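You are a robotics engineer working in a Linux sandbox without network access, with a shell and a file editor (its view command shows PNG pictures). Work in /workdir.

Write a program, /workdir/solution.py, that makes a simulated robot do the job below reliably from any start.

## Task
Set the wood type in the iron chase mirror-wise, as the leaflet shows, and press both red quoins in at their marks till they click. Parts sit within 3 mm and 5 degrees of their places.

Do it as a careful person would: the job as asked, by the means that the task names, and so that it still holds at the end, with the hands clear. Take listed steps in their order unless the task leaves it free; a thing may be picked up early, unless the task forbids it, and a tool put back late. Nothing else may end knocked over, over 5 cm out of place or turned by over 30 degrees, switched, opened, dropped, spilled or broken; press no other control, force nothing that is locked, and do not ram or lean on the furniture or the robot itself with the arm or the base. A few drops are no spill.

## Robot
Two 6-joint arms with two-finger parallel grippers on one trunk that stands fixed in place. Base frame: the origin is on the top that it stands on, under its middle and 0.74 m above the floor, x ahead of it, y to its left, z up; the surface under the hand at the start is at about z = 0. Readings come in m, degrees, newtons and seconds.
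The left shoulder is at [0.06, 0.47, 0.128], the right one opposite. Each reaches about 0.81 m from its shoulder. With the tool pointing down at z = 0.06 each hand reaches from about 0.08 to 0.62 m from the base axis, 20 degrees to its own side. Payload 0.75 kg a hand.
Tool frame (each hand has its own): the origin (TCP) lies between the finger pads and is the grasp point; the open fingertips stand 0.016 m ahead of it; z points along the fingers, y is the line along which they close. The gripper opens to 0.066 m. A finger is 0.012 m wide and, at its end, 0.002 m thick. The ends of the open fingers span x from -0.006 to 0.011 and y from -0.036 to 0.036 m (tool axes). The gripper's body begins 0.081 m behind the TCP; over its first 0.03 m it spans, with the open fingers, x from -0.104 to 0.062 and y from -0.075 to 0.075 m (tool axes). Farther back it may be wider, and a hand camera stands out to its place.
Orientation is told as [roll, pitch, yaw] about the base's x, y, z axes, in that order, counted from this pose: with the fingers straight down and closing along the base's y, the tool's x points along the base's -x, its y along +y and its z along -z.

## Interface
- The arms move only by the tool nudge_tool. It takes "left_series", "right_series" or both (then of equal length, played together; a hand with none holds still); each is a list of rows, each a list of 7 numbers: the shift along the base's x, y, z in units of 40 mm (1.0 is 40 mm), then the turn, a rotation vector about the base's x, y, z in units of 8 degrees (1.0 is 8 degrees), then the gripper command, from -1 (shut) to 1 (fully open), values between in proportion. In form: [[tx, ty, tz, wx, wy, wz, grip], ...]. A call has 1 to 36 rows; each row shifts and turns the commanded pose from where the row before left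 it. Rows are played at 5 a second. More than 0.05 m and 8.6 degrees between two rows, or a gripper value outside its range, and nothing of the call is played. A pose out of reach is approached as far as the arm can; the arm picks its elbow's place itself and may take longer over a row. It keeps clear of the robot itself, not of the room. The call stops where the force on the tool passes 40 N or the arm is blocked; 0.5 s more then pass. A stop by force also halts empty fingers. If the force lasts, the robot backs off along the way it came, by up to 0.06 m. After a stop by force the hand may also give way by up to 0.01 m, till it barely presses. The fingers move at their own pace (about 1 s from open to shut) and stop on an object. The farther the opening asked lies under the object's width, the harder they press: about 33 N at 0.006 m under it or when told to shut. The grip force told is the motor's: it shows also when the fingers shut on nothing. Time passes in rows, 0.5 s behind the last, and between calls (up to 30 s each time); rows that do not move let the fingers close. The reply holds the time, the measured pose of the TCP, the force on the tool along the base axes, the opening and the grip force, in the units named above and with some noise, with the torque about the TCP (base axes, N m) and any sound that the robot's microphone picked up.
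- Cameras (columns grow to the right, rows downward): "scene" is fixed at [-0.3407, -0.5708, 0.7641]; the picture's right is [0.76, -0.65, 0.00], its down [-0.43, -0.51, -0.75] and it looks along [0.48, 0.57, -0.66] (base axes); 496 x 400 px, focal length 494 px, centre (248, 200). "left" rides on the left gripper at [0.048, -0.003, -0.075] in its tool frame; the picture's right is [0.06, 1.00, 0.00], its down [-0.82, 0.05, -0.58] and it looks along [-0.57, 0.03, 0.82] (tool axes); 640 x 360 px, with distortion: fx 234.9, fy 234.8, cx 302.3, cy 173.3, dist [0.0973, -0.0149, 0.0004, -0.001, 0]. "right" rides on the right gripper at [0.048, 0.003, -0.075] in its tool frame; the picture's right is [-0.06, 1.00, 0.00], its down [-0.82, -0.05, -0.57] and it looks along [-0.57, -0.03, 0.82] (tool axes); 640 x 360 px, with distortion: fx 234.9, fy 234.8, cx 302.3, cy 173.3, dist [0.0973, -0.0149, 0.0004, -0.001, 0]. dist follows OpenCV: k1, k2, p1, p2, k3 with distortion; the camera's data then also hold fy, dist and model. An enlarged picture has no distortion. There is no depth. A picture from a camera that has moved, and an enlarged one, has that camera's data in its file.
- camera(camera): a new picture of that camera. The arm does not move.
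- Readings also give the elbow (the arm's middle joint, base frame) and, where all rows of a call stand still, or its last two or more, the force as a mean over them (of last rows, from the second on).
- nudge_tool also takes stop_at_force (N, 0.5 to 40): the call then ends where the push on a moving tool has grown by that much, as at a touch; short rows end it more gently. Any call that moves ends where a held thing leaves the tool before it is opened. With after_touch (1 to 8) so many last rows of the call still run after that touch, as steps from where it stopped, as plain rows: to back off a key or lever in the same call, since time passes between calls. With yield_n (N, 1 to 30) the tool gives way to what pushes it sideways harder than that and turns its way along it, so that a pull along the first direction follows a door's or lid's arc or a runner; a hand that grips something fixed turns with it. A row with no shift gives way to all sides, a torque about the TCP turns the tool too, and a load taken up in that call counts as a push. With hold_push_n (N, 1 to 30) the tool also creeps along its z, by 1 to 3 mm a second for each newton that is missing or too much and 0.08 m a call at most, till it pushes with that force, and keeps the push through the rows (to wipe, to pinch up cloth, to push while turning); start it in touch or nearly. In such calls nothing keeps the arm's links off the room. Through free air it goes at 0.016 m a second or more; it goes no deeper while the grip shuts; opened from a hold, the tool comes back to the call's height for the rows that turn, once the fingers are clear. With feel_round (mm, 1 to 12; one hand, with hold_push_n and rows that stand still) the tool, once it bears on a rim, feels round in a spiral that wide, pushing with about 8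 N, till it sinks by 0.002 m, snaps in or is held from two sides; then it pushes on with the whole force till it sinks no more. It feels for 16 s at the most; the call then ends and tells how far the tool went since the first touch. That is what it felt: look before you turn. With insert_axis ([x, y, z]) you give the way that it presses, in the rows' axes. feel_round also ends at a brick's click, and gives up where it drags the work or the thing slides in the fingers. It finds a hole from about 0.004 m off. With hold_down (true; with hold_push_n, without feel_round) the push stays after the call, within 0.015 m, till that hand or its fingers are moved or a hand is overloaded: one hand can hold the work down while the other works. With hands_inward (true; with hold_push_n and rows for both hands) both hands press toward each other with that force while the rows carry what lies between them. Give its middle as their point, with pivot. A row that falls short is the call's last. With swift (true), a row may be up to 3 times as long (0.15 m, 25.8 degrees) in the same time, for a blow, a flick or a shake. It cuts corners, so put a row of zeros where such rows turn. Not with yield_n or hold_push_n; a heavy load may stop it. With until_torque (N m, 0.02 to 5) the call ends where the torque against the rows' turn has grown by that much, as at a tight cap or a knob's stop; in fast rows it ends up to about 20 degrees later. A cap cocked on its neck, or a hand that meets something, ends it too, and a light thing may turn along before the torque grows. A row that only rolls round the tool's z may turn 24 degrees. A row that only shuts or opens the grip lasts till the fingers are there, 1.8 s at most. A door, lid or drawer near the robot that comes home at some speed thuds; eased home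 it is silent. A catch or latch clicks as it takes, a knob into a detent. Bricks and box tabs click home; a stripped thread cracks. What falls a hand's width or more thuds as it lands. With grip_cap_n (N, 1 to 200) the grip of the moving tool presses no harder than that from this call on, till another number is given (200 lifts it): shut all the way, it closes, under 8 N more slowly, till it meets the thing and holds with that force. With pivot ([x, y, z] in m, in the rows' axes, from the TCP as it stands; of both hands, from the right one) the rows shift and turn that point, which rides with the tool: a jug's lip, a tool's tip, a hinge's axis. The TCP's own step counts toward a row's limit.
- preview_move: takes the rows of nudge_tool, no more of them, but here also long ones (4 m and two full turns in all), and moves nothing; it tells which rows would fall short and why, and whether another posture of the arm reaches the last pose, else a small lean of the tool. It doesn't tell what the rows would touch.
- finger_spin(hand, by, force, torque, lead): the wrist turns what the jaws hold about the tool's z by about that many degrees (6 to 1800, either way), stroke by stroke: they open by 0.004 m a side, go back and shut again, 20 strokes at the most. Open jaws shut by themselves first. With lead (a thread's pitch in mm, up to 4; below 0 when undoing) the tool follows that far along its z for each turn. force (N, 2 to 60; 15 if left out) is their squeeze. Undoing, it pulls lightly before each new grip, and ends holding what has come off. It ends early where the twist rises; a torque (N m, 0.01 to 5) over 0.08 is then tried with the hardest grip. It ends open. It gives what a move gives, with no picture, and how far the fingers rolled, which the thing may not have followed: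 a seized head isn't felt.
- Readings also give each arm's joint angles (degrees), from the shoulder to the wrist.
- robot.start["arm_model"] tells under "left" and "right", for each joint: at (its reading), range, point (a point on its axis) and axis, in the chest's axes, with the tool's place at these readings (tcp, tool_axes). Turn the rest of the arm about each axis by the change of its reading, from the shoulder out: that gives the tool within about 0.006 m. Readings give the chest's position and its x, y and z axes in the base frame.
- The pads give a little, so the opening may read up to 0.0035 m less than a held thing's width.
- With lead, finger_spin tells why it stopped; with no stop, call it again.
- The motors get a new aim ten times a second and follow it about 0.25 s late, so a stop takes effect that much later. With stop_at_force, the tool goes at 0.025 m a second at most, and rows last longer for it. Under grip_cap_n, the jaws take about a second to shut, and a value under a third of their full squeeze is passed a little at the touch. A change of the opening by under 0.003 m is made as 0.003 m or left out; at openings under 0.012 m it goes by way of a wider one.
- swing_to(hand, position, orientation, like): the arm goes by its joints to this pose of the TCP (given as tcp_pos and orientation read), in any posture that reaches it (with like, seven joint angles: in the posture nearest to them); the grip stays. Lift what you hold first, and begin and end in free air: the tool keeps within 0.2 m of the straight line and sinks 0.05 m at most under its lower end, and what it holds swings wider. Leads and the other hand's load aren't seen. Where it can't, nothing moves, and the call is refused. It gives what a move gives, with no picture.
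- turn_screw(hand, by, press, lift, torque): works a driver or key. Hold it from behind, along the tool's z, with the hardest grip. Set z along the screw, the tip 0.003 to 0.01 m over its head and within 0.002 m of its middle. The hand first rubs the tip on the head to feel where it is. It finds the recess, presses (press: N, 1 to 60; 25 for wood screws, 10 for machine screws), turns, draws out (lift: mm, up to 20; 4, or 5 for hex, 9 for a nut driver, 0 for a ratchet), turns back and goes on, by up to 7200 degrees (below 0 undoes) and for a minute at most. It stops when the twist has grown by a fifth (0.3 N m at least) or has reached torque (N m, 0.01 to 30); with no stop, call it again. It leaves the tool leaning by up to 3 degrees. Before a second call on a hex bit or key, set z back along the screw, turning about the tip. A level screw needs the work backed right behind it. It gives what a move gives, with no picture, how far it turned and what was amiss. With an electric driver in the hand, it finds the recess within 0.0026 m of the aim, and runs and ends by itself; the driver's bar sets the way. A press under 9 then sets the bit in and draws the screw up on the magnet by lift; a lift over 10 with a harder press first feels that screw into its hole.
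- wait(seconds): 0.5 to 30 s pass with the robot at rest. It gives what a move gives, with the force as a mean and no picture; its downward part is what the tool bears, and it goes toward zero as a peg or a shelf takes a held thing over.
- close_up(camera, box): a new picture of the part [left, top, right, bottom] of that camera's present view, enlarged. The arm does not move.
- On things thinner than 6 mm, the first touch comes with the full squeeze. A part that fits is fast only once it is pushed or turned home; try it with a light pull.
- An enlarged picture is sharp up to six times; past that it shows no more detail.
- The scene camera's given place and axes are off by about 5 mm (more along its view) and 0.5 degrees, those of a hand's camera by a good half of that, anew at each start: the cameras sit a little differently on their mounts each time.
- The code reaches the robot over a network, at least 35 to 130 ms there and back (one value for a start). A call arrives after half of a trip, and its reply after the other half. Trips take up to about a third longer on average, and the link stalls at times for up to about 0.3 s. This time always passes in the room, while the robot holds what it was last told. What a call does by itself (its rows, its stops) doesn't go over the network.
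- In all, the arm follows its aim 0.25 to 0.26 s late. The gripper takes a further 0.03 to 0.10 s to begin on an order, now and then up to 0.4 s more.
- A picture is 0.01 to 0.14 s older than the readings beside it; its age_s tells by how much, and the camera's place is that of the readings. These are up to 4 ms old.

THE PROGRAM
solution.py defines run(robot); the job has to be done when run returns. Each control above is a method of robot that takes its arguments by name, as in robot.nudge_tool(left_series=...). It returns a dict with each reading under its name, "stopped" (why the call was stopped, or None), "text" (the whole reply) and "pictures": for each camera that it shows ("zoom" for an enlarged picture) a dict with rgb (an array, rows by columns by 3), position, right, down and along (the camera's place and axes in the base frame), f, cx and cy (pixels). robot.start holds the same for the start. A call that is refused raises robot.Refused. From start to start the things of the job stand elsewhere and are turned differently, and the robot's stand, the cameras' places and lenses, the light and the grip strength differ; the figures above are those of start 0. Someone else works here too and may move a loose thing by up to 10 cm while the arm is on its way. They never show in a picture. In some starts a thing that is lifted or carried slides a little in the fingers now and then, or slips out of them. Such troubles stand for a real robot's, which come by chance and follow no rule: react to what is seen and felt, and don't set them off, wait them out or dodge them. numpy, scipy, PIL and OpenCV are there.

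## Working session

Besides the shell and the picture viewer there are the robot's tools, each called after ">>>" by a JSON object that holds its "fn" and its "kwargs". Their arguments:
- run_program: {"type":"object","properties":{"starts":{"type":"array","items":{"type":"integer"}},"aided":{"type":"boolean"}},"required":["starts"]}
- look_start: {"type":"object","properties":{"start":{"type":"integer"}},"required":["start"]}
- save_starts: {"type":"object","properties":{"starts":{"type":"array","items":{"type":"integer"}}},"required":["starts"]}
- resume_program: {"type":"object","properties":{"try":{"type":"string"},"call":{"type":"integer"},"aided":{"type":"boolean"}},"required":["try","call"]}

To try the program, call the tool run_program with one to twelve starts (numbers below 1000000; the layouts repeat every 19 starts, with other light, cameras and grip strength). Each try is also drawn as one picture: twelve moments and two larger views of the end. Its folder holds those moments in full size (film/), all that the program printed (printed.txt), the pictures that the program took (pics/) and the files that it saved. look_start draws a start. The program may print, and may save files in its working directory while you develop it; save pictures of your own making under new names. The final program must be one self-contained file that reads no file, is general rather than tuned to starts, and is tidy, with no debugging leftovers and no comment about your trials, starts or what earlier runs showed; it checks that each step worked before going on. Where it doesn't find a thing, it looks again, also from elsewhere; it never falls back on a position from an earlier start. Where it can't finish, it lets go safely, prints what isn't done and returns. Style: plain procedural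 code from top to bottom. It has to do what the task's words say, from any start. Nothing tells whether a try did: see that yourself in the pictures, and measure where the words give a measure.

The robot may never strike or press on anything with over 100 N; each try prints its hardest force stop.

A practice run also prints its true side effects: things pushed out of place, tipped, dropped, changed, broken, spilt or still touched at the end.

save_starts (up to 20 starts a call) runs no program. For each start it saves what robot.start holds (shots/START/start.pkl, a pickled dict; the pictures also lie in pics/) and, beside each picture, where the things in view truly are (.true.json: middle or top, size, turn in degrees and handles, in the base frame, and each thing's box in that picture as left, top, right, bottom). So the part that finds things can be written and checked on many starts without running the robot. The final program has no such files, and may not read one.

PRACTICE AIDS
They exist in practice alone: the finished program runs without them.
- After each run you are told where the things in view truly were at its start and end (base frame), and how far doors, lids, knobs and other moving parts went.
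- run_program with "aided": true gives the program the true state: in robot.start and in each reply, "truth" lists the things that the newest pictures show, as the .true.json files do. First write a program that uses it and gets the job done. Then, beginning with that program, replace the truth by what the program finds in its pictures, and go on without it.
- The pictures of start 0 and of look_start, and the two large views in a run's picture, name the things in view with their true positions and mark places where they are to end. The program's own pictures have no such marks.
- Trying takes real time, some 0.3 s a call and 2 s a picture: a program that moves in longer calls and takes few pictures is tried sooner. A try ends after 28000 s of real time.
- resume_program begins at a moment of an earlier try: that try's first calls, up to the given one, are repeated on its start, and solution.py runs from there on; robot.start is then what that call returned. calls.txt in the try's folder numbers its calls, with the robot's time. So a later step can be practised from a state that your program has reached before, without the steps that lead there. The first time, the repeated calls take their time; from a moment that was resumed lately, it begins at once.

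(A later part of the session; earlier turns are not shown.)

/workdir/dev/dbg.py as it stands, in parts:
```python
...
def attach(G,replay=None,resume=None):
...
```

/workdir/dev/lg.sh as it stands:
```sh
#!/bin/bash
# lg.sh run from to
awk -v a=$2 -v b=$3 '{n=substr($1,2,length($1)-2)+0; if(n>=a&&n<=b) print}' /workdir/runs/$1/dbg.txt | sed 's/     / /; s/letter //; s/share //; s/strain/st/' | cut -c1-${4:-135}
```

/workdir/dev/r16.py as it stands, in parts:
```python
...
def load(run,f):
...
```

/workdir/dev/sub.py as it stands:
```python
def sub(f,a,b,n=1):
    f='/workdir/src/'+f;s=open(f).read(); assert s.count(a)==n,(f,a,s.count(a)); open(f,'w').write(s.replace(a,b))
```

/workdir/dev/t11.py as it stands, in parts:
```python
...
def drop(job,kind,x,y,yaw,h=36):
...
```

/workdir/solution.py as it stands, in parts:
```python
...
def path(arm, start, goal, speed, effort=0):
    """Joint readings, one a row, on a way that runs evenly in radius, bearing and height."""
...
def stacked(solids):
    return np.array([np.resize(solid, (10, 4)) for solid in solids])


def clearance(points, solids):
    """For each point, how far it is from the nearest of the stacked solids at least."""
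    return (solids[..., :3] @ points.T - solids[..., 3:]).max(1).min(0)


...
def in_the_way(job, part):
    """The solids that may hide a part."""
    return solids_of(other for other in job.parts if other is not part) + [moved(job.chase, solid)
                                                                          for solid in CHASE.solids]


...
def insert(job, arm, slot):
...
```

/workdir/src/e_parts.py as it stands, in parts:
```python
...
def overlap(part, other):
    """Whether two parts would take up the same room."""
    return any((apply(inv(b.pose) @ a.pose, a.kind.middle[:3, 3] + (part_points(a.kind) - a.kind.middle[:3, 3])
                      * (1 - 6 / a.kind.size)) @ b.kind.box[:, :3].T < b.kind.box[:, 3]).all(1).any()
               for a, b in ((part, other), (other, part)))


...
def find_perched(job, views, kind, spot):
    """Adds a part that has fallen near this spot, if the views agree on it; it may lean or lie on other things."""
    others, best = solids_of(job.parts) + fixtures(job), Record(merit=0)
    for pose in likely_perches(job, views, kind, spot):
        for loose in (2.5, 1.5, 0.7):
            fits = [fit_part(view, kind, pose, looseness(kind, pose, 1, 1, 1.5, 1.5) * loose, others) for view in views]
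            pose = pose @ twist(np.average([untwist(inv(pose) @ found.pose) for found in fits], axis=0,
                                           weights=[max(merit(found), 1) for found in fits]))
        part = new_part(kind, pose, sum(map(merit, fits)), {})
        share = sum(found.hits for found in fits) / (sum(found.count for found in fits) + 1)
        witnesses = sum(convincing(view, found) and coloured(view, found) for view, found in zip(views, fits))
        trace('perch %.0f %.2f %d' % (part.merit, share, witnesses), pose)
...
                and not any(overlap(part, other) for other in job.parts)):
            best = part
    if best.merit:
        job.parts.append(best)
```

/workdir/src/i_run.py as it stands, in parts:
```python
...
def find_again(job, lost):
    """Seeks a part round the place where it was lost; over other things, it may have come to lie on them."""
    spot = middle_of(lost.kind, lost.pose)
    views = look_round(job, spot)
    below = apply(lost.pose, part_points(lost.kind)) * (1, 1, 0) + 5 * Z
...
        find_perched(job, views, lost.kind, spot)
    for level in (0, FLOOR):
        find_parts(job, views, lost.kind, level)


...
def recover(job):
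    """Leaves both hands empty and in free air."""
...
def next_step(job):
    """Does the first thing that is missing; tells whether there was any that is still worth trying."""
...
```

View /workdir/view/a.png

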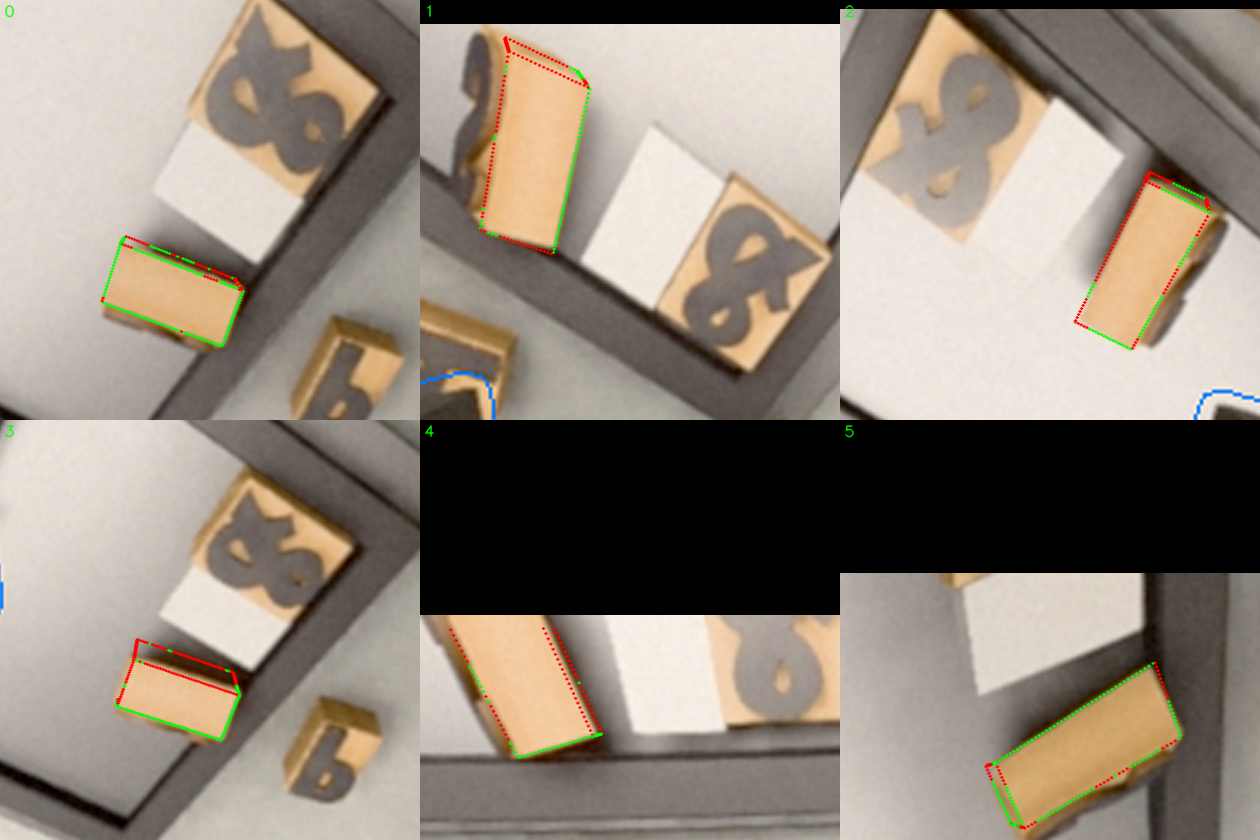

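```bash
cd /workdir; python3 - <<'EOF'
import sys; sys.path.insert(0,'dev')
from sub import sub
sub('e_parts.py','''        if (part.merit > best.merit and share > 0.62 and witnesses > 1
                and not any(overlap(part, other) for other in job.parts)):
''','''        if (part.merit > best.merit and share > 0.55 and witnesses > 1
                and not any(overlap(part, other) for other in job.parts)):
''')
sub('i_run.py','''    if views and clearance(below, stacked(in_the_way(job, lost))).min() < 10:''','''    if views and lost.sure and clearance(below, stacked(in_the_way(job, lost))).min() < 10:''')
EOF
cat > dev/t13.py <<'EOF'


import sys; sys.path.insert(0,'/workdir/dev')
import hooks, dbg, json
CFG=json.load(open('/workdir/dev/drop.json'))
def after_resume(job):
    for _ in range(CFG['steps']):
        try:
            recover(job)
            if not next_step(job): break
        except Trouble: pass
dbg.attach(globals(), resume=lambda robot: CFG['job'])
EOF
ls runs/044_start4107/jobs | head -8; echo '{"job":"/workdir/runs/044_start4107/jobs/0174.pkl","steps":6}' > dev/drop.json; dev/build.sh dev/t13.py; grep -n "share > 0.55 and witnesses\|lost.sure" solution.py
```

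```text
0112.pkl
0137.pkl
0161.pkl
0174.pkl
0219.pkl
0254.pkl
0289.pkl
0321.pkl
1119:        if (part.merit > best.merit and share > 0.55 and witnesses > 1
1813:    if views and lost.sure and clearance(below, stacked(in_the_way(job, lost))).min() < 10:
```

>>> {"fn": "resume_program", "kwargs": {"try": "044_start4107", "call": 174}}

```text
start 4107: the program ran to its end; ended at 700 s after 94 calls; force stops 0; side effects: none; picture: runs/045_start4107/film.png
truly, at the start (base frame, m): letter p block middle [0.402, 0.0, 0.012], turned -166.0 degrees; letter o block middle [0.256, -0.187, 0.012], turned 82.0 degrees; letter t block middle [0.029, -0.251, 0.012], turned 1.0 degrees; letter s block middle [0.258, 0.451, 0.012], turned -44.0 degrees; wide spacer middle [0.34, 0.256, 0.008], turned 25.0 degrees; ampersand block middle [0.467, -0.056, 0.012], turned 140.0 degrees; thin reglet middle [0.169, 0.196, 0.008], turned -144.0 degrees; letter p block middle [0.043, 0.31, 0.012], turned -30.0 degrees; letter r block middle [0.526, -0.254, 0.012], turned -118.0 degrees; letter i block middle [0.132, -0.018, 0.012], turned 99.0 degrees; letter n block middle [0.046, -0.161, 0.012], turned -177.0 degrees; letter t block middle [0.345, 0.19, 0.012], turned 0.0 degrees; letter s block middle [0.299, -0.292, 0.012], turned 43.0 degrees; narrow spacer middle [0.397, 0.294, 0.008], turned -141.0 degrees; thick reglet middle [0.383, -0.261, 0.008], turned 84.0 degrees; wedge quoin middle [0.438, 0.173, 0.008], turned 149.0 degrees
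truly, at the end (base frame, m): letter p block middle [0.402, 0.0, 0.012], turned -166.0 degrees; letter o block middle [0.256, -0.187, 0.012], turned 82.0 degrees; letter t block middle [0.029, -0.251, 0.012], turned 1.0 degrees; letter s block middle [0.258, 0.451, 0.012], turned -44.0 degrees; wide spacer middle [0.319, 0.038, 0.02], turned -90.0 degrees; ampersand block middle [0.317, 0.069, 0.024], turned -90.0 degrees; thin reglet middle [0.169, 0.196, 0.008], turned -144.0 degrees; letter p block middle [0.043, 0.31, 0.012], turned -30.0 degrees; letter r block middle [0.526, -0.254, 0.012], turned -118.0 degrees; letter i block middle [0.132, -0.018, 0.012], turned 99.0 degrees; letter n block middle [0.046, -0.161, 0.012], turned -177.0 degrees; letter t block middle [0.345, 0.19, 0.012], turned 0.0 degrees; letter s block middle [0.229, -0.264, 0.013], turned 99.0 degrees; narrow spacer middle [0.397, 0.294, 0.008], turned -141.0 degrees; thick reglet middle [0.383, -0.261, 0.008], turned 84.0 degrees; wedge quoin middle [0.438, 0.173, 0.008], turned 149.0 degrees
[192] Trouble: the letter S is not where it was
[209] Trouble: the letter S is not where it was
[227] Trouble: the letter S lies otherwise than thought
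[232] Trouble: the letter S is not where it was
[268] Trouble: the letter S lies otherwise than thought
```

```bash
cd /workdir; ls; ls src dev; wc -l src/*.py; cat dev/build.sh
```

```text
__pycache__
dev
fallback_v1.py
pics
runs
shots
solution.py
src
src_v1
src_v2
src_v3
src_v4
src_v5
src_v6
src_v7
start0
view
dev:
__pycache__
an1.py
an2.py
an3.py
an4.py
b5.pkl
b6.pkl
band.py
band2.py
build.sh
bundle.py
bundle2.py
c1.py
c2.py
c3.py
c4.py
c5.py
c6.py
cases.py
chasefit.py
cov.py
cov2.py
cov3.py
cs.py
d14.py
dbg.py
dn.py
drop.json
e1.py
f1.pkl
f1.py
f2.pkl
f2.py
f3.py
f4.py
f5.py
f6.py
f7.py
finger.py
finger2.py
fits5.pkl
g1.pkl
g1.py
g2.pkl
g2.py
g3.pkl
g3.py
g4.py
grid.py
hooks.py
j13.pkl
kinfit.py
l1.py
lf.py
lg.sh
lib0.py
m1.py
masks.pkl
mf.py
mont.py
ok.py
old13.py
p1.py
p2.py
p3.py
pic.py
r1.py
r10.py
r11.py
r12.py
r13.py
r14.py
r15.py
r16.py
r17.py
r18.py
r19.py
r2.py
r20.py
r21.py
r22.py
r23.py
r3.py
r4.py
r5.py
r6.py
r7.py
r8.py
r9.py
rd.py
sol.py
st1.py
st2.py
st3.py
st4.py
stiff.py
sub.py
sv.py
t1.py
t10.py
t11.py
t12.py
t13.py
t2.py
t3.py
t4.py
t5.py
t6.py
t7.py
t8.py
t9.py
vis.py

src:
a_head.py
b_arm.py
c_see.py
d_chase.py
e_parts.py
f_plan.py
g_hand.py
h_set.py
i_run.py
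   82 src/a_head.py
  221 src/b_arm.py
  263 src/c_see.py
  170 src/d_chase.py
  389 src/e_parts.py
  289 src/f_plan.py
  157 src/g_hand.py
  187 src/h_set.py
  232 src/i_run.py
 1990 total
#!/bin/bash
# build.sh [tail file]: joins the sources; with a tail file the result is a development build
cd /workdir; cat src/[a-y]_*.py > dev/sol.py
if [ -n "$1" ]; then cat dev/sol.py $1 > solution.py; else grep -vE '^\s+(note|trace|tell)\(' dev/sol.py | sed 's/, hit=hit//' > solution.py; fi
python3 -m py_compile solution.py
```

```bash
cd /workdir; dev/lg.sh 045_start4107 174 270 170 | head -120
```

```text
[188] perch 232 0.62 5 321.5 0.5 37.9 134.1 -107.6 15.8
[188] perch 235 0.62 5 321.5 0.6 38.1 105.8 131.8 -11.0
[188] perch 118 0.52 1 325.7 -6.6 33.2 -95.4 61.6 63.5
[188] perch 178 0.56 3 321.6 0.4 37.3 108.1 134.5 -7.3
[188] perch 191 0.56 3 321.6 0.5 37.7 136.3 -108.9 12.2
[188] perch 177 0.58 2 320.7 12.7 28.6 64.4 -60.2 95.5
[188] perch 101 0.51 2 326.2 -5.9 34.5 -58.3 -97.7 -61.6
[188] perch 169 0.57 3 320.8 12.5 28.0 55.2 59.1 -54.9
[188] perch 212 0.60 4 319.3 11.2 26.6 51.2 62.9 -64.0
[188] perch 246 0.63 5 319.0 11.1 26.8 66.9 -54.2 86.1
[188] perch 123 0.52 2 325.5 -6.9 33.3 -95.0 61.9 63.3
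[188] perch 70 0.51 2 312.4 74.9 57.3 -126.4 126.0 -4.5
[188] perch 68 0.51 2 312.3 75.0 57.5 125.0 125.6 2.2
[188] perch 189 0.56 3 323.3 -8.2 30.9 -68.9 -85.7 -54.1
[188] perch 47 0.46 0 326.1 -5.1 35.3 -56.6 -97.3 -61.8
[188] S 319.0 11.1 26.8 66.9 -54.2 86.1 right cost 13.0 grip 0.2 0.0 11.5 66.0 0.0 167.5 via 181.6 -276.5 0.0 0.0 0.0 116.9 t 357
[192] identify S 0.41 n 218 st 6.7 | 324.1 -11.7 24.7 -77.7 62.6 78.4
[192] !! Trouble: the S is not where it was
[206] S 322.1 0.4 35.4 139.5 -112.3 1.1 left cost 51.4 grip 0.0 0.0 11.5 -106.7 106.7 34.7 via 429.8 352.1 21.0 89.8 7.5 7.5 t 418
[209] identify S 0.62 n 124 st 7.1 | 319.6 11.8 29.8 60.4 74.5 -60.4
[209] !! Trouble: the S is not where it was
[222] S 321.4 0.9 35.1 -139.9 113.2 0.3 right cost 52.3 grip 0.0 0.0 11.5 -106.7 106.7 34.7 via 137.9 -237.4 21.0 21.2 -116.0 -116.0 t 466
[227] identify S 0.68 n 124 st 6.1 | 324.0 -9.0 29.5 -60.1 -74.8 -60.3
[227] !! Trouble: the S lies otherwise than thought
[227] S 324.0 -9.0 25.2 -60.1 -74.8 -60.3 left cost 19.7 grip 0.2 0.0 11.5 0.0 63.0 0.0 via 299.4 270.4 0.0 0.0 0.0 54.3 t 485
[232] identify S 0.57 n 124 st 3.2 | 323.3 -8.2 29.6 -60.3 -74.7 -60.5
[232] !! Trouble: the S is not where it was
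[245] perch 119 0.50 1 321.5 0.6 36.3 136.8 -110.6 5.0
[245] perch 116 0.50 1 321.6 0.5 36.2 111.1 137.4 -6.3
[245] perch 104 0.50 2 321.9 0.7 36.0 -140.5 109.4 -9.4
[245] perch 117 0.52 2 321.9 0.8 36.3 106.2 136.8 3.1
[245] perch 152 0.54 1 325.1 -6.9 33.1 -97.0 62.8 62.9
[245] perch 201 0.59 4 324.7 -7.5 32.7 -96.2 65.5 62.6
[245] perch 125 0.53 2 320.9 13.6 28.5 57.2 59.7 -50.6
[245] perch 119 0.53 2 321.0 13.3 28.2 66.7 -64.0 97.4
[245] perch 164 0.56 3 319.2 14.7 31.1 68.7 -63.0 92.5
[245] perch 164 0.56 3 319.2 14.7 31.1 57.0 62.3 -53.8
[245] perch 210 0.60 4 324.7 -7.8 32.3 -65.6 -95.0 -57.5
[245] perch 138 0.51 2 325.5 -6.2 33.5 -59.7 -95.9 -60.1
[245] perch 113 0.51 1 325.4 -6.3 34.4 -60.6 -97.3 -59.7
[245] perch 136 0.53 1 325.4 -6.2 34.4 -97.6 60.9 62.1
[245] perch -161 0.34 0 324.4 -0.8 19.2 0.3 -12.0 -76.3
[245] S 324.7 -7.8 32.3 -65.6 -95.0 -57.5 right cost 39.2 grip 0.2 0.0 11.5 142.8 0.0 109.6 via 231.2 -283.9 13.2 -61.8 -73.8 -61.8 t 548
[249] identify S 0.73 n 124 st 2.0 | 325.8 -9.3 30.3 -69.2 -93.7 -54.0
[251] second S 0.68 n 152 st 1.2 | 325.6 -9.1 30.7 -69.2 -93.9 -53.6
[256] grip S 0.83 n 75 st 4.3 | moved -3.0 -0.0 0.6 0.7 15.4 1.2 | grip 1.0 0.1 15.4 155.1 0.7 88.7 w 41.3
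[259] grip S 0.69 n 145 st 3.3 | moved -2.2 0.4 1.9 0.4 13.7 0.3 | grip 1.1 0.6 18.3 164.1 0.5 69.5 w 41.3
[264] S 230.0 -282.0 13.2 -61.8 -73.8 -61.8 right cost 12.9 grip 0.2 0.0 11.5 0.0 54.0 0.0 via 75.9 204.2 0.0 0.0 0.0 -65.0 t 602
[268] identify S 0.92 n 124 st 0.6 | 225.5 -253.1 12.5 76.0 -64.8 75.9
[268] !! Trouble: the S lies otherwise than thought
[268] END & -8.0 0.3 0.0 0.2 | wide spacer -5.9 -0.8 0.0 -0.2 | S - | T - | O - | P - | thin reglet -
[268] END narrow spacer - | S - | T - | N - | I - | R - | P -
[268] END thick reglet -
[268] END quoin - | quoin -
```

```bash
cd /workdir; dev/build.sh; wc -l solution.py; sed -n 1,480p solution.py
```

```text
1976 solution.py
"""Sets the wood type in the chase and locks it with the two quoins.

Lengths are in mm, angles in radians, poses are 4 x 4 matrices in the base frame.
The hand's frame lies between the fingertips: x toward its camera, y along the jaws, z up the fingers.
A part's frame lies in the middle of its foot: y along the side that is gripped, z up.
The chase's frame lies in the middle of its floor: x toward the far wall, y to the left.
"""
import re
from types import SimpleNamespace as Record

import cv2
import numpy as np
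from scipy.spatial.transform import Rotation

DEG = np.pi / 180
X, Y, Z = np.eye(3)


class Trouble(Exception):
    """A step did not work."""


# ---------------------------------------------------------------- poses

def shift(x=0.0, y=0.0, z=0.0):
    T = np.eye(4)
    T[:3, 3] = x, y, z
    return T


def turn(vector):
    T = np.eye(4)
    T[:3, :3] = cv2.Rodrigues(np.asarray(vector, float))[0]
    return T


def twist(step):
    return shift(*step[:3]) @ turn(step[3:])


def untwist(T):
    return np.r_[T[:3, 3], Rotation.from_matrix(T[:3, :3]).as_rotvec()]


def inv(T):
    return np.linalg.inv(T)


def apply(T, points):
    return np.asarray(points) @ T[:3, :3].T + T[:3, 3]


def heading(T):
    """The turn of a pose about the vertical."""
    return np.arctan2(-T[0, 1], T[1, 1])


def tilt_of(T):
    return np.arccos(np.clip(T[2, 2], -1, 1))


def nearest_axis(direction):
    return max((X, Y, Z, -X, -Y, -Z), key=lambda axis: axis @ direction)


def apart(A, B):
    """The distance and the angle between two poses."""
    step = untwist(inv(A) @ B)
    return np.linalg.norm(step[:3]), np.linalg.norm(step[3:])


def sigmas(x, y, z, roll, pitch, yaw):
    """How far a pose may be off, given in mm and degrees, as columns of twists."""
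    return np.diag([x, y, z, roll * DEG, pitch * DEG, yaw * DEG])


def carried(T, spread):
    """The twists of one frame as those of another, in which it has the pose T."""
    spin = T[:3, :3] @ spread[3:]
    return np.r_[T[:3, :3] @ spread[:3] + np.cross(T[:3, 3], spin.T).T, spin]


# ---------------------------------------------------------------- the arms

LINKS = ((0, 0, 0), (0, 0, 0), (59.55, 0, 300), (0, 0, 300), (0, 0, 0), (0, 0, 0))
AXES = (Z, Y, Y, Z, Y, Z)
PALM = 199.8                                            # from the wrist to the TCP
TIPS = shift(3.67, 0, 16.35) @ turn(np.pi * X)          # the hand's frame in the tool's
LOWEST = np.array([-172, -100, 28, -172, 8, -172]) * DEG
HIGHEST = np.array([172, 67, 174, 172, 123, 172]) * DEG
STIFFNESS = np.array([150, 265, 227, 78, 140, 10.4]) * 1000       # N mm a radian
OPEN = 66.0

# What keeps a joint off its aim, as first guesses that every move improves: an error in the
# tracked aim (6), friction (6), sag of shoulder and elbow, shoulder friction that grows with load.
LAG = np.r_[np.zeros(6), 0.16, 0.5, 0.38, 0.12, 0.18, 0.17, 0.183, 0.115, 0.088]
LAG_DOUBT = np.r_[8, 8, 8, 1.5, 1.5, 1.5, 0.05, 0.2, 0.1, 0.04, 0.05, 0.05, 0.02, 0.03, 0.02] ** 2
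AIM_LOST = np.r_[LAG_DOUBT[:6], np.zeros(9)]
LAG_DRIFT = np.r_[0.15, 0.15, 0.2, 0.02, 0.02, 0.02, np.zeros(9)] ** 2
AIM_NOISE = np.r_[0.55, 0.55, 0.55, 0.14, 0.14, 0.14] ** 2


def joint_frames(arm, q):
    frames = [shift(*arm.shoulder)]
    for link, axis, angle in zip(LINKS, AXES, q):
        frames.append(frames[-1] @ shift(*link) @ turn(axis * angle))
    return frames[1:]


def tool_at(arm, q):
    return joint_frames(arm, q)[-1] @ shift(z=PALM)


def jacobian(arm, q):
    frames = joint_frames(arm, q)
    axes = np.array([T[:3, :3] @ axis for T, axis in zip(frames, AXES)])
    levers = apply(frames[-1], PALM * Z) - np.array([T[:3, 3] for T in frames])
    return np.r_[np.cross(axes, levers).T, axes.T]


def joints_for(arm, tool):
    """The joint angles that put the tool there, or as near as the arm reaches."""
    wrist = apply(tool, -PALM * Z) - arm.shoulder
    upper, fore = np.linalg.norm(LINKS[2]), np.linalg.norm(LINKS[3])
    kink = np.arctan2(LINKS[2][0], LINKS[2][2])
    bend = np.arccos(np.clip((wrist @ wrist - upper ** 2 - fore ** 2) / (2 * upper * fore), -1, 1))
    waist = np.arctan2(wrist[1], wrist[0])
    lean = (np.arctan2(np.hypot(*wrist[:2]), wrist[2]) - kink
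            - np.arctan2(fore * np.sin(bend), upper + fore * np.cos(bend)))
    R = (turn(Z * waist) @ turn(Y * (lean + bend + kink))).T @ tool
    return np.array([waist, lean, bend + kink, np.arctan2(R[1, 2], R[0, 2]),
                     np.arccos(np.clip(R[2, 2], -1, 1)), np.arctan2(R[2, 1], -R[2, 0])])


def hand_at(arm, q):
    """Where the hand truly is when the joints read q."""
    return tool_at(arm, q + arm.offset) @ TIPS


def joints_to(arm, hand):
    """What the joints read when the hand truly is there."""
    return joints_for(arm, hand @ inv(TIPS)) - arm.offset


def in_range(arm, q, margin=0):
    """Whether the joints keep this far from their ends, and the elbow within the room that it has to its side."""
    waist, lean = (q + arm.offset)[:2]
    elbow = arm.shoulder[1] + np.sin(waist) * (LINKS[2][0] * np.cos(lean) + LINKS[2][2] * np.sin(lean))
    return bool(np.all((q > LOWEST + margin) & (q < HIGHEST - margin)) and arm.side * elbow < arm.elbow_room)


def within_reach(arm, hand):
    return in_range(arm, joints_to(arm, hand))


def read_tool(arm, reply):
    T = shift(*np.array(reply[arm.name + '_tcp_pos']) * 1000)
    T[:3, :3] = Rotation.from_euler('xyz', reply[arm.name + '_orientation'], degrees=True).as_matrix()
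    return T @ turn(np.pi * Y)


def take_readings(arm, reply):
    arm.q = joints_for(arm, read_tool(arm, reply))
    arm.hand = hand_at(arm, arm.q)
    arm.width = reply[arm.name + '_width'] * 1000


def new_arm(robot, name, side, sounds):
    arm = Record(robot=robot, name=name, side=side, shoulder=np.array([60, 470 * side, 128.0]),
                 offset=np.zeros(6), lag=LAG.copy(), doubt=np.diag(LAG_DOUBT),
                 elbow_room=550, opening=OPEN, force=np.zeros(3), sounds=sounds, load=None)
    take_readings(arm, robot.start)
    arm.aim = read_tool(arm, robot.start)
    arm.told_mount = inv(arm.aim @ TIPS) @ told_camera(robot.start['pictures'][name])
    arm.mount = arm.told_mount
    return arm


def lag_terms(arm, q, way):
    """Degrees by which each joint rests off its aim, for each unit of the entries of LAG."""
    frames = joint_frames(arm, q)
    outward = frames[0][:3, 0]
    elbow, wrist = ((frames[k][:3, 3] - arm.shoulder) @ outward / 1000 for k in (2, 3))
    tilt = 0.67 * frames[5][:3, 2] @ outward
    load = 7.36 * elbow + 11.8 * wrist + tilt
    terms = np.zeros((6, len(LAG)))
    terms[:, :6] = np.linalg.inv(jacobian(arm, q)) @ sigmas(1, 1, 1, 1, 1, 1) / DEG
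    terms[:, 6:12] = -np.diag(way)
    terms[1, 12], terms[2, 13], terms[1, 14] = load, 11.8 * (wrist - elbow) + tilt, -way[1] * abs(load)
    return terms


def learn_lag(arm, way):
    """After a move through free air: a Kalman step on the joints that were sliding."""
    sliding = np.abs(way) > 0.9
    terms = lag_terms(arm, arm.q, way)[sliding]
    miss = (arm.q - joints_for(arm, arm.aim))[sliding] / DEG - terms @ arm.lag
    arm.doubt += np.diag(LAG_DRIFT)
    scatter = (terms @ arm.doubt @ terms.T + terms[:, :6] * AIM_NOISE @ terms[:, :6].T
               + 0.05 ** 2 * np.eye(len(miss)))
    if miss @ np.linalg.solve(scatter, miss) > 45:
        arm.doubt += np.diag(AIM_LOST) / 4
        return
    gain = arm.doubt @ terms.T @ np.linalg.inv(scatter)
    arm.lag += gain @ miss
    arm.doubt -= gain @ terms @ arm.doubt


def rows_for(arm, aims, longest=1):
    rows = []
    for before, aim in zip([arm.aim] + aims, aims):
        step = np.r_[(aim[:3, 3] - before[:3, 3]) / 40, untwist(aim @ inv(before))[3:] / (8 * DEG)]
        count = max(1, int(np.ceil(max(np.linalg.norm(step[:3]), np.linalg.norm(step[3:])) / longest)))
        rows += [[float(v) for v in (*step / count, 2 * arm.opening / OPEN - 1)]] * count
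    return rows


def play(arm, aims):
    """Sends the tool's aim through these poses."""
    rows = rows_for(arm, aims)
    for first in range(0, len(rows), 36):
        try:
            reply = arm.robot.nudge_tool(**{arm.name + '_series': rows[first:first + 36]})
        except arm.robot.Refused as refusal:
            raise Trouble('a move of the %s arm was refused: %s' % (arm.name, refusal))
        arm.aim = aims[-1]
        take_readings(arm, reply)
        arm.sounds += re.findall('snap|pop', str(reply.get('heard')))
        if reply['stopped'] or 'out of reach' in reply['text']:
            arm.aim, arm.force = read_tool(arm, reply), np.zeros(3)
            arm.doubt += np.diag(AIM_LOST)
            raise Trouble('the %s arm was stopped: %s' % (arm.name, reply['stopped'] or 'out of reach'))


def path(arm, start, goal, speed, effort=0):
    """Joint readings, one a row, on a way that runs evenly in radius, bearing and height."""
    first, last = joints_to(arm, start), joints_to(arm, goal)
    ends = np.array([T[:3, 3] - arm.shoulder for T in (start, goal)])
    polar = np.c_[np.hypot(ends[:, 0], ends[:, 1]), np.arctan2(ends[:, 1], ends[:, 0]), ends[:, 2]]
    length = max(np.linalg.norm(ends[1] - ends[0]), 220 * apart(start, goal)[1], 220 * abs(last[5] - first[5]))
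    steps = []
    for t in np.linspace(0, 1, int(max(length / (0.2 * speed), min(effort, 5))) + 2)[1:]:
        radius, bearing, height = polar[0] + t * (polar[1] - polar[0])
        hand = hand_at(arm, first + t * (last - first))
        hand[:3, 3] = arm.shoulder + (radius * np.cos(bearing), radius * np.sin(bearing), height)
        steps.append(joints_to(arm, hand))
    return steps


def give(arm, q, force):
    """How far the joints' aims must lie beyond q for the fingertips to press with this force."""
    lever = (tool_at(arm, q) @ TIPS - tool_at(arm, q))[:3, 3]
    return jacobian(arm, q).T @ np.r_[force, np.cross(lever, force)] / STIFFNESS


def move(arm, goal, speed=150, force=None):
    """Moves the hand there, leading each joint by its friction and sag.

    With a force (N, base axes), the hand is expected to touch something and presses on it so hard.
    """
    if not within_reach(arm, goal):
        raise Trouble('a place is out of the reach of the %s arm' % arm.name)
    touching = force is not None
    force = np.array(force if touching else (0, 0, 0), float)
    steps = [arm.q] + path(arm, arm.hand, goal, speed, np.linalg.norm(force - arm.force))
    steps = np.array([q + give(arm, q, f) for q, f in zip(steps, np.linspace(arm.force, force, len(steps)))])
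    ways = np.tanh(np.diff(steps, axis=0) * min(len(steps) - 1, 4) / (0.08 * DEG))
    way = ways[-1]
    rows = [(steps[0], ways[0])] + list(zip(steps[1:], ways)) + [(steps[-1], way)] * 2
    aims = [tool_at(arm, q - lag_terms(arm, q, w) @ arm.lag * DEG) for q, w in rows]
    eased = tool_at(arm, steps[-1] - lag_terms(arm, steps[-1], way * (1, 0, 0, 1, 1, 1)) @ arm.lag * DEG)
    arm.force = force
    play(arm, aims + [aims[-1] if touching else eased])
    if not touching:
        arm.aim = aims[-1]
        learn_lag(arm, way)
        arm.aim = shift(*eased[:3, 3] + arm.lag[:3]) @ turn(arm.lag[3:6] * DEG) @ shift(*-eased[:3, 3]) @ eased
        arm.lag[:6] = 0


def settle(arm, goal, within=1.2, speed=60):
    """Moves there through free air, and again while the readings lie too far off."""
    for _ in range(4):
        move(arm, goal, speed)
        distance, angle = apart(arm.hand, goal)
        if distance < within and angle < 0.45 * within * DEG:
            return
    if distance > 4:
        raise Trouble('something is in the way of the %s hand' % arm.name)


def ease_off(arm, weight):
    """Takes the aim back to the hand, which friction holds where it is, and leaves it this weight (N)."""
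    arm.force = -weight * Z
    q = arm.q + give(arm, arm.q, arm.force)
    play(arm, [tool_at(arm, q - lag_terms(arm, q, np.zeros(6)) @ arm.lag * DEG)] * 3)


def set_jaws(arm, opening):
    arm.opening = min(opening, OPEN)
    play(arm, [arm.aim])


# ---------------------------------------------------------------- pictures

# One finger of the shut hand: a pointed prism, and the bow behind it.
FINGER = ([(4.97, 0, 0), (4.97, 1.94, 0), (-4.97, 0, 0), (-4.97, 1.94, 0),
           (16.8, 6, 60), (16.8, 28.9, 60), (-31.9, 7.6, 75), (-31.9, 35.7, 75)],
          [(16, 5.5, 54), (16, 24, 54), (26, 7, 61), (26, 24, 61), (27, 8, 74), (27, 24, 74),
           (18, 8, 84), (18, 30, 84), (-30, 8, 80), (-30, 30, 80)])
FINGER_EDGES = np.array([[(4.97, 1.84, 0), (13.1, 20.46, 41.35)], [(-4.97, -0.1, 0), (-28.77, 6.6, 66.35)],
                         [(4.97, -0.1, 0), (-4.97, -0.1, 0)]])


def tones(rgb):
    """Lightness, warmth and greenness, on a scale that depends little on the light."""
    return np.log(rgb + np.float32(50)) @ np.float32([(16.7, 35, -17.5), (16.7, 0, 35), (16.7, -35, -17.5)])


def told_camera(picture):
    T = shift(*np.array(picture['position']) * 1000)
    T[:3, :3] = Rotation.from_matrix(np.array([picture[k] for k in ('right', 'down', 'along')]).T).as_matrix()
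    return T


def project(view, points):
    """Pixels of points that are given in the camera's frame."""
    depth = np.maximum(points[..., 2], 1.0)
    x, y = points[..., 0] / depth, points[..., 1] / depth
    k1, k2, p1, p2 = view.dist[:4]
    r = np.minimum(x * x + y * y, 4.0)
    swell = 1 + k1 * r + k2 * r * r
    x, y = x * swell + 2 * p1 * x * y + p2 * (r + 2 * x * x), y * swell + p1 * (r + 2 * y * y) + 2 * p2 * x * y
    return np.stack([x, y], -1) * view.focal + view.centre


def finger_mask(view, arm):
    mask = np.zeros(view.rgb.shape[:2], np.uint8)
    margin = int(1.6 * view.focal[0] / 100) + 1
    for side in (1, -1):
        for hull in FINGER:
            corners = (np.array(hull) + Y * arm.width / 2) * (1, side, 1)
            lines = corners[:, None] + np.linspace(0, 1, 12)[:, None, None, None] * (corners - corners[:, None])
            pixels = project(view, apply(inv(arm.mount), lines.reshape(-1, 3)))
            cv2.fillConvexPoly(mask, cv2.convexHull(pixels.clip(-5000, 5000).astype(np.int32)), 1)
    return cv2.dilate(mask, cv2.getStructuringElement(cv2.MORPH_ELLIPSE, (2 * margin + 1,) * 2)) > 0


def new_view(arm, picture):
    """A picture with its camera; one that is enlarged more than twice is shrunk to that."""
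    shrink = min(1.0, 480 / picture['f'])
    rgb = cv2.resize(picture['rgb'], None, fx=shrink, fy=shrink, interpolation=cv2.INTER_AREA)
    view = Record(rgb=rgb, dist=picture.get('dist', (0, 0, 0, 0)), arm=arm,
                  focal=np.array([picture['f'], picture.get('fy', picture['f'])]) * shrink,
                  centre=np.array([picture['cx'], picture['cy']]) * shrink - 0.5)
    view.q = joints_for(arm, told_camera(picture) @ inv(arm.told_mount) @ inv(TIPS))
    view.hand = hand_at(arm, view.q)
    view.camera = view.hand @ arm.mount
    view.tones = tones(rgb)
    view.covered = finger_mask(view, arm)
    return view


def look(arm, around=None):
    """A picture from the hand's camera, enlarged round these points if any are given."""
    if around is None:
        view = arm.lens = new_view(arm, arm.robot.camera(camera=arm.name)['pictures'][arm.name])
    else:
        pixels = project(arm.lens, apply(inv(arm.hand @ arm.mount), around))
        size = np.array(arm.lens.rgb.shape[1::-1])
        half = size / 2 * np.clip((np.ptp(pixels, axis=0) / size).max(), 1 / 4, 1)
        middle = np.clip((pixels.min(0) + pixels.max(0)) / 2, half, size - half)
        box = [float(v) for v in (*middle - half, *middle + half)]
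        view = new_view(arm, arm.robot.close_up(camera=arm.name, box=box)['pictures']['zoom'])
    arm.q, arm.hand = view.q, view.hand
    return view


# ---------------------------------------------------------------- edge models
# A model has a bevel, solids (convex, as planes) that hide things, and marks: points on its edges,
# each with the edge's direction and the normals of the two faces that meet there.
# Where it gleams, the rim of its upper face shows more clearly than its outline.

TRUENESS = 0.2          # how far a model's edges may be from the true ones
BLEED = 0.032           # how much the light side of a soft edge spreads into the dark one


def rect(x0, x1, y0, y1):
    return [(x0, y0), (x1, y0), (x1, y1), (x0, y1)]


def new_model(solids, marks, bevel=0, gleams=False, **more):
    return Record(solids=solids, marks=marks, bevel=bevel, gleams=gleams, **more)


def moved(T, solid):
    normals = solid[:, :3] @ T[:3, :3].T
    return np.c_[normals, solid[:, 3] + normals @ T[:3, 3]]


def prism(outline, low, high, T=np.eye(4)):
    """A solid from an anticlockwise outline, with its upper, lower and upright edges."""
    outline = np.array(outline, float)
    side = np.roll(outline, -1, 0) - outline
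    normals = np.c_[side[:, 1], -side[:, 0], 0 * side[:, 0]] / np.linalg.norm(side, axis=1)[:, None]
    foot, top = (np.c_[outline, np.full(len(outline), z)] for z in (low, high))
    up = np.tile(Z, (len(outline), 1))
    solid = np.r_[np.c_[normals, (normals * foot).sum(1)], [(0, 0, 1, high), (0, 0, -1, -low)]]
    edges = np.array([np.stack([top, np.roll(top, -1, 0), normals, up], 1),
                      np.stack([foot, np.roll(foot, -1, 0), normals, -up], 1),
                      np.stack([foot, top, normals, np.roll(normals, 1, 0)], 1)]) @ T[:3, :3].T
    edges[:, :, :2] += T[:3, 3]
    return moved(T, solid), edges


def marks_on(edges, step):
    marks = []
    for start, end, one, other in edges:
        length = np.linalg.norm(end - start)
        count = max(1, round(length / step))
        marks += [(start + (k + 0.5) / count * (end - start), (end - start) / length, one, other)
                  for k in range(count)]
    return np.array(marks)


def hidden(points, eye, solids):
    result = np.zeros(len(points), bool)
    for solid in solids:
        here = points @ solid[:, :3].T - solid[:, 3] + 0.1
        there = solid[:, :3] @ eye - solid[:, 3] + 0.1
        crossing = here / np.where(here == there, 1, here - there)
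        enters = np.where((here > 0) & (there <= 0), crossing, 0).max(1)
        leaves = np.where((here <= 0) & (there > 0), crossing, 1).min(1)
        result |= (enters < leaves) & ~((here > 0) & (there > 0)).any(1)
    return result


def in_sight(view, points):
    """Which points (base frame) fall into the picture, clear of the fingers."""
    local = apply(inv(view.camera), points)
    pixels = project(view, local)
    inside = ((local[..., 2] > 20) & (np.hypot(local[..., 0], local[..., 1]) < 1.6 * local[..., 2])
              & (pixels > 3).all(-1) & (pixels < np.array(view.rgb.shape[1::-1]) - 4).all(-1))
    u, v = pixels[inside].astype(int).T
    inside[inside] = ~view.covered[v, u]
    return inside


def visible_marks(view, model, T, others=()):
    """The marks that the view shows, each moved to where the eye sees its bevelled edge."""
    eye = apply(inv(T), view.camera[:3, 3])
    marks = model.marks[in_sight(view, apply(T, model.marks[:, 0]))]
    toward = (eye - marks[:, 0]) / np.linalg.norm(eye - marks[:, 0], axis=1)[:, None]
    facing = (toward[:, None] * marks[:, 2:]).sum(2)
    shown = ((facing.max(1) > 0.05) & ~hidden(marks[:, 0], eye, model.solids)
             & ~hidden(apply(T, marks[:, 0]), view.camera[:3, 3], others))
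    share = np.where(facing.min(1) > 0, 0.5, abs(facing[:, 0]) > abs(facing[:, 1]))
    upward = marks[:, 2:] @ T[2, :3] * model.gleams
    share = np.where(upward.max(1) > 0.7, upward.argmax(1), share)[:, None]
    marks[:, 0] -= model.bevel * (share * marks[:, 2] + (1 - share) * marks[:, 3])
    return marks[shown]


def across(view, T, marks):
    """The marks' pixels and the directions across their edges in the picture."""
    local = inv(view.camera) @ T
    pixels = project(view, apply(local, marks[:, 0]))
    along = project(view, apply(local, marks[:, 0] + 0.1 * marks[:, 1])) - pixels
    return pixels, along[:, ::-1] * (1, -1) / (np.linalg.norm(along, axis=1)[:, None] + 1e-9)


def nearby_edges(view, pixels, normals, reach):
    """The four strongest edges across each pixel: how far off they lie, and how sure they are."""
    steps = np.arange(-reach - 1.5, reach + 1.6, 0.5)
    profile = 0
    for aside in (-2, -1, 0, 1, 2):
        at = ((pixels + aside * normals[:, ::-1] * (-1, 1))[:, None] + steps[:, None] * normals[:, None])
        profile += cv2.remap(view.tones, at.astype(np.float32), None, cv2.INTER_LINEAR,
                             borderMode=cv2.BORDER_REPLICATE) / 5
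    rise = profile[:, 2:] - profile[:, :-2]
```

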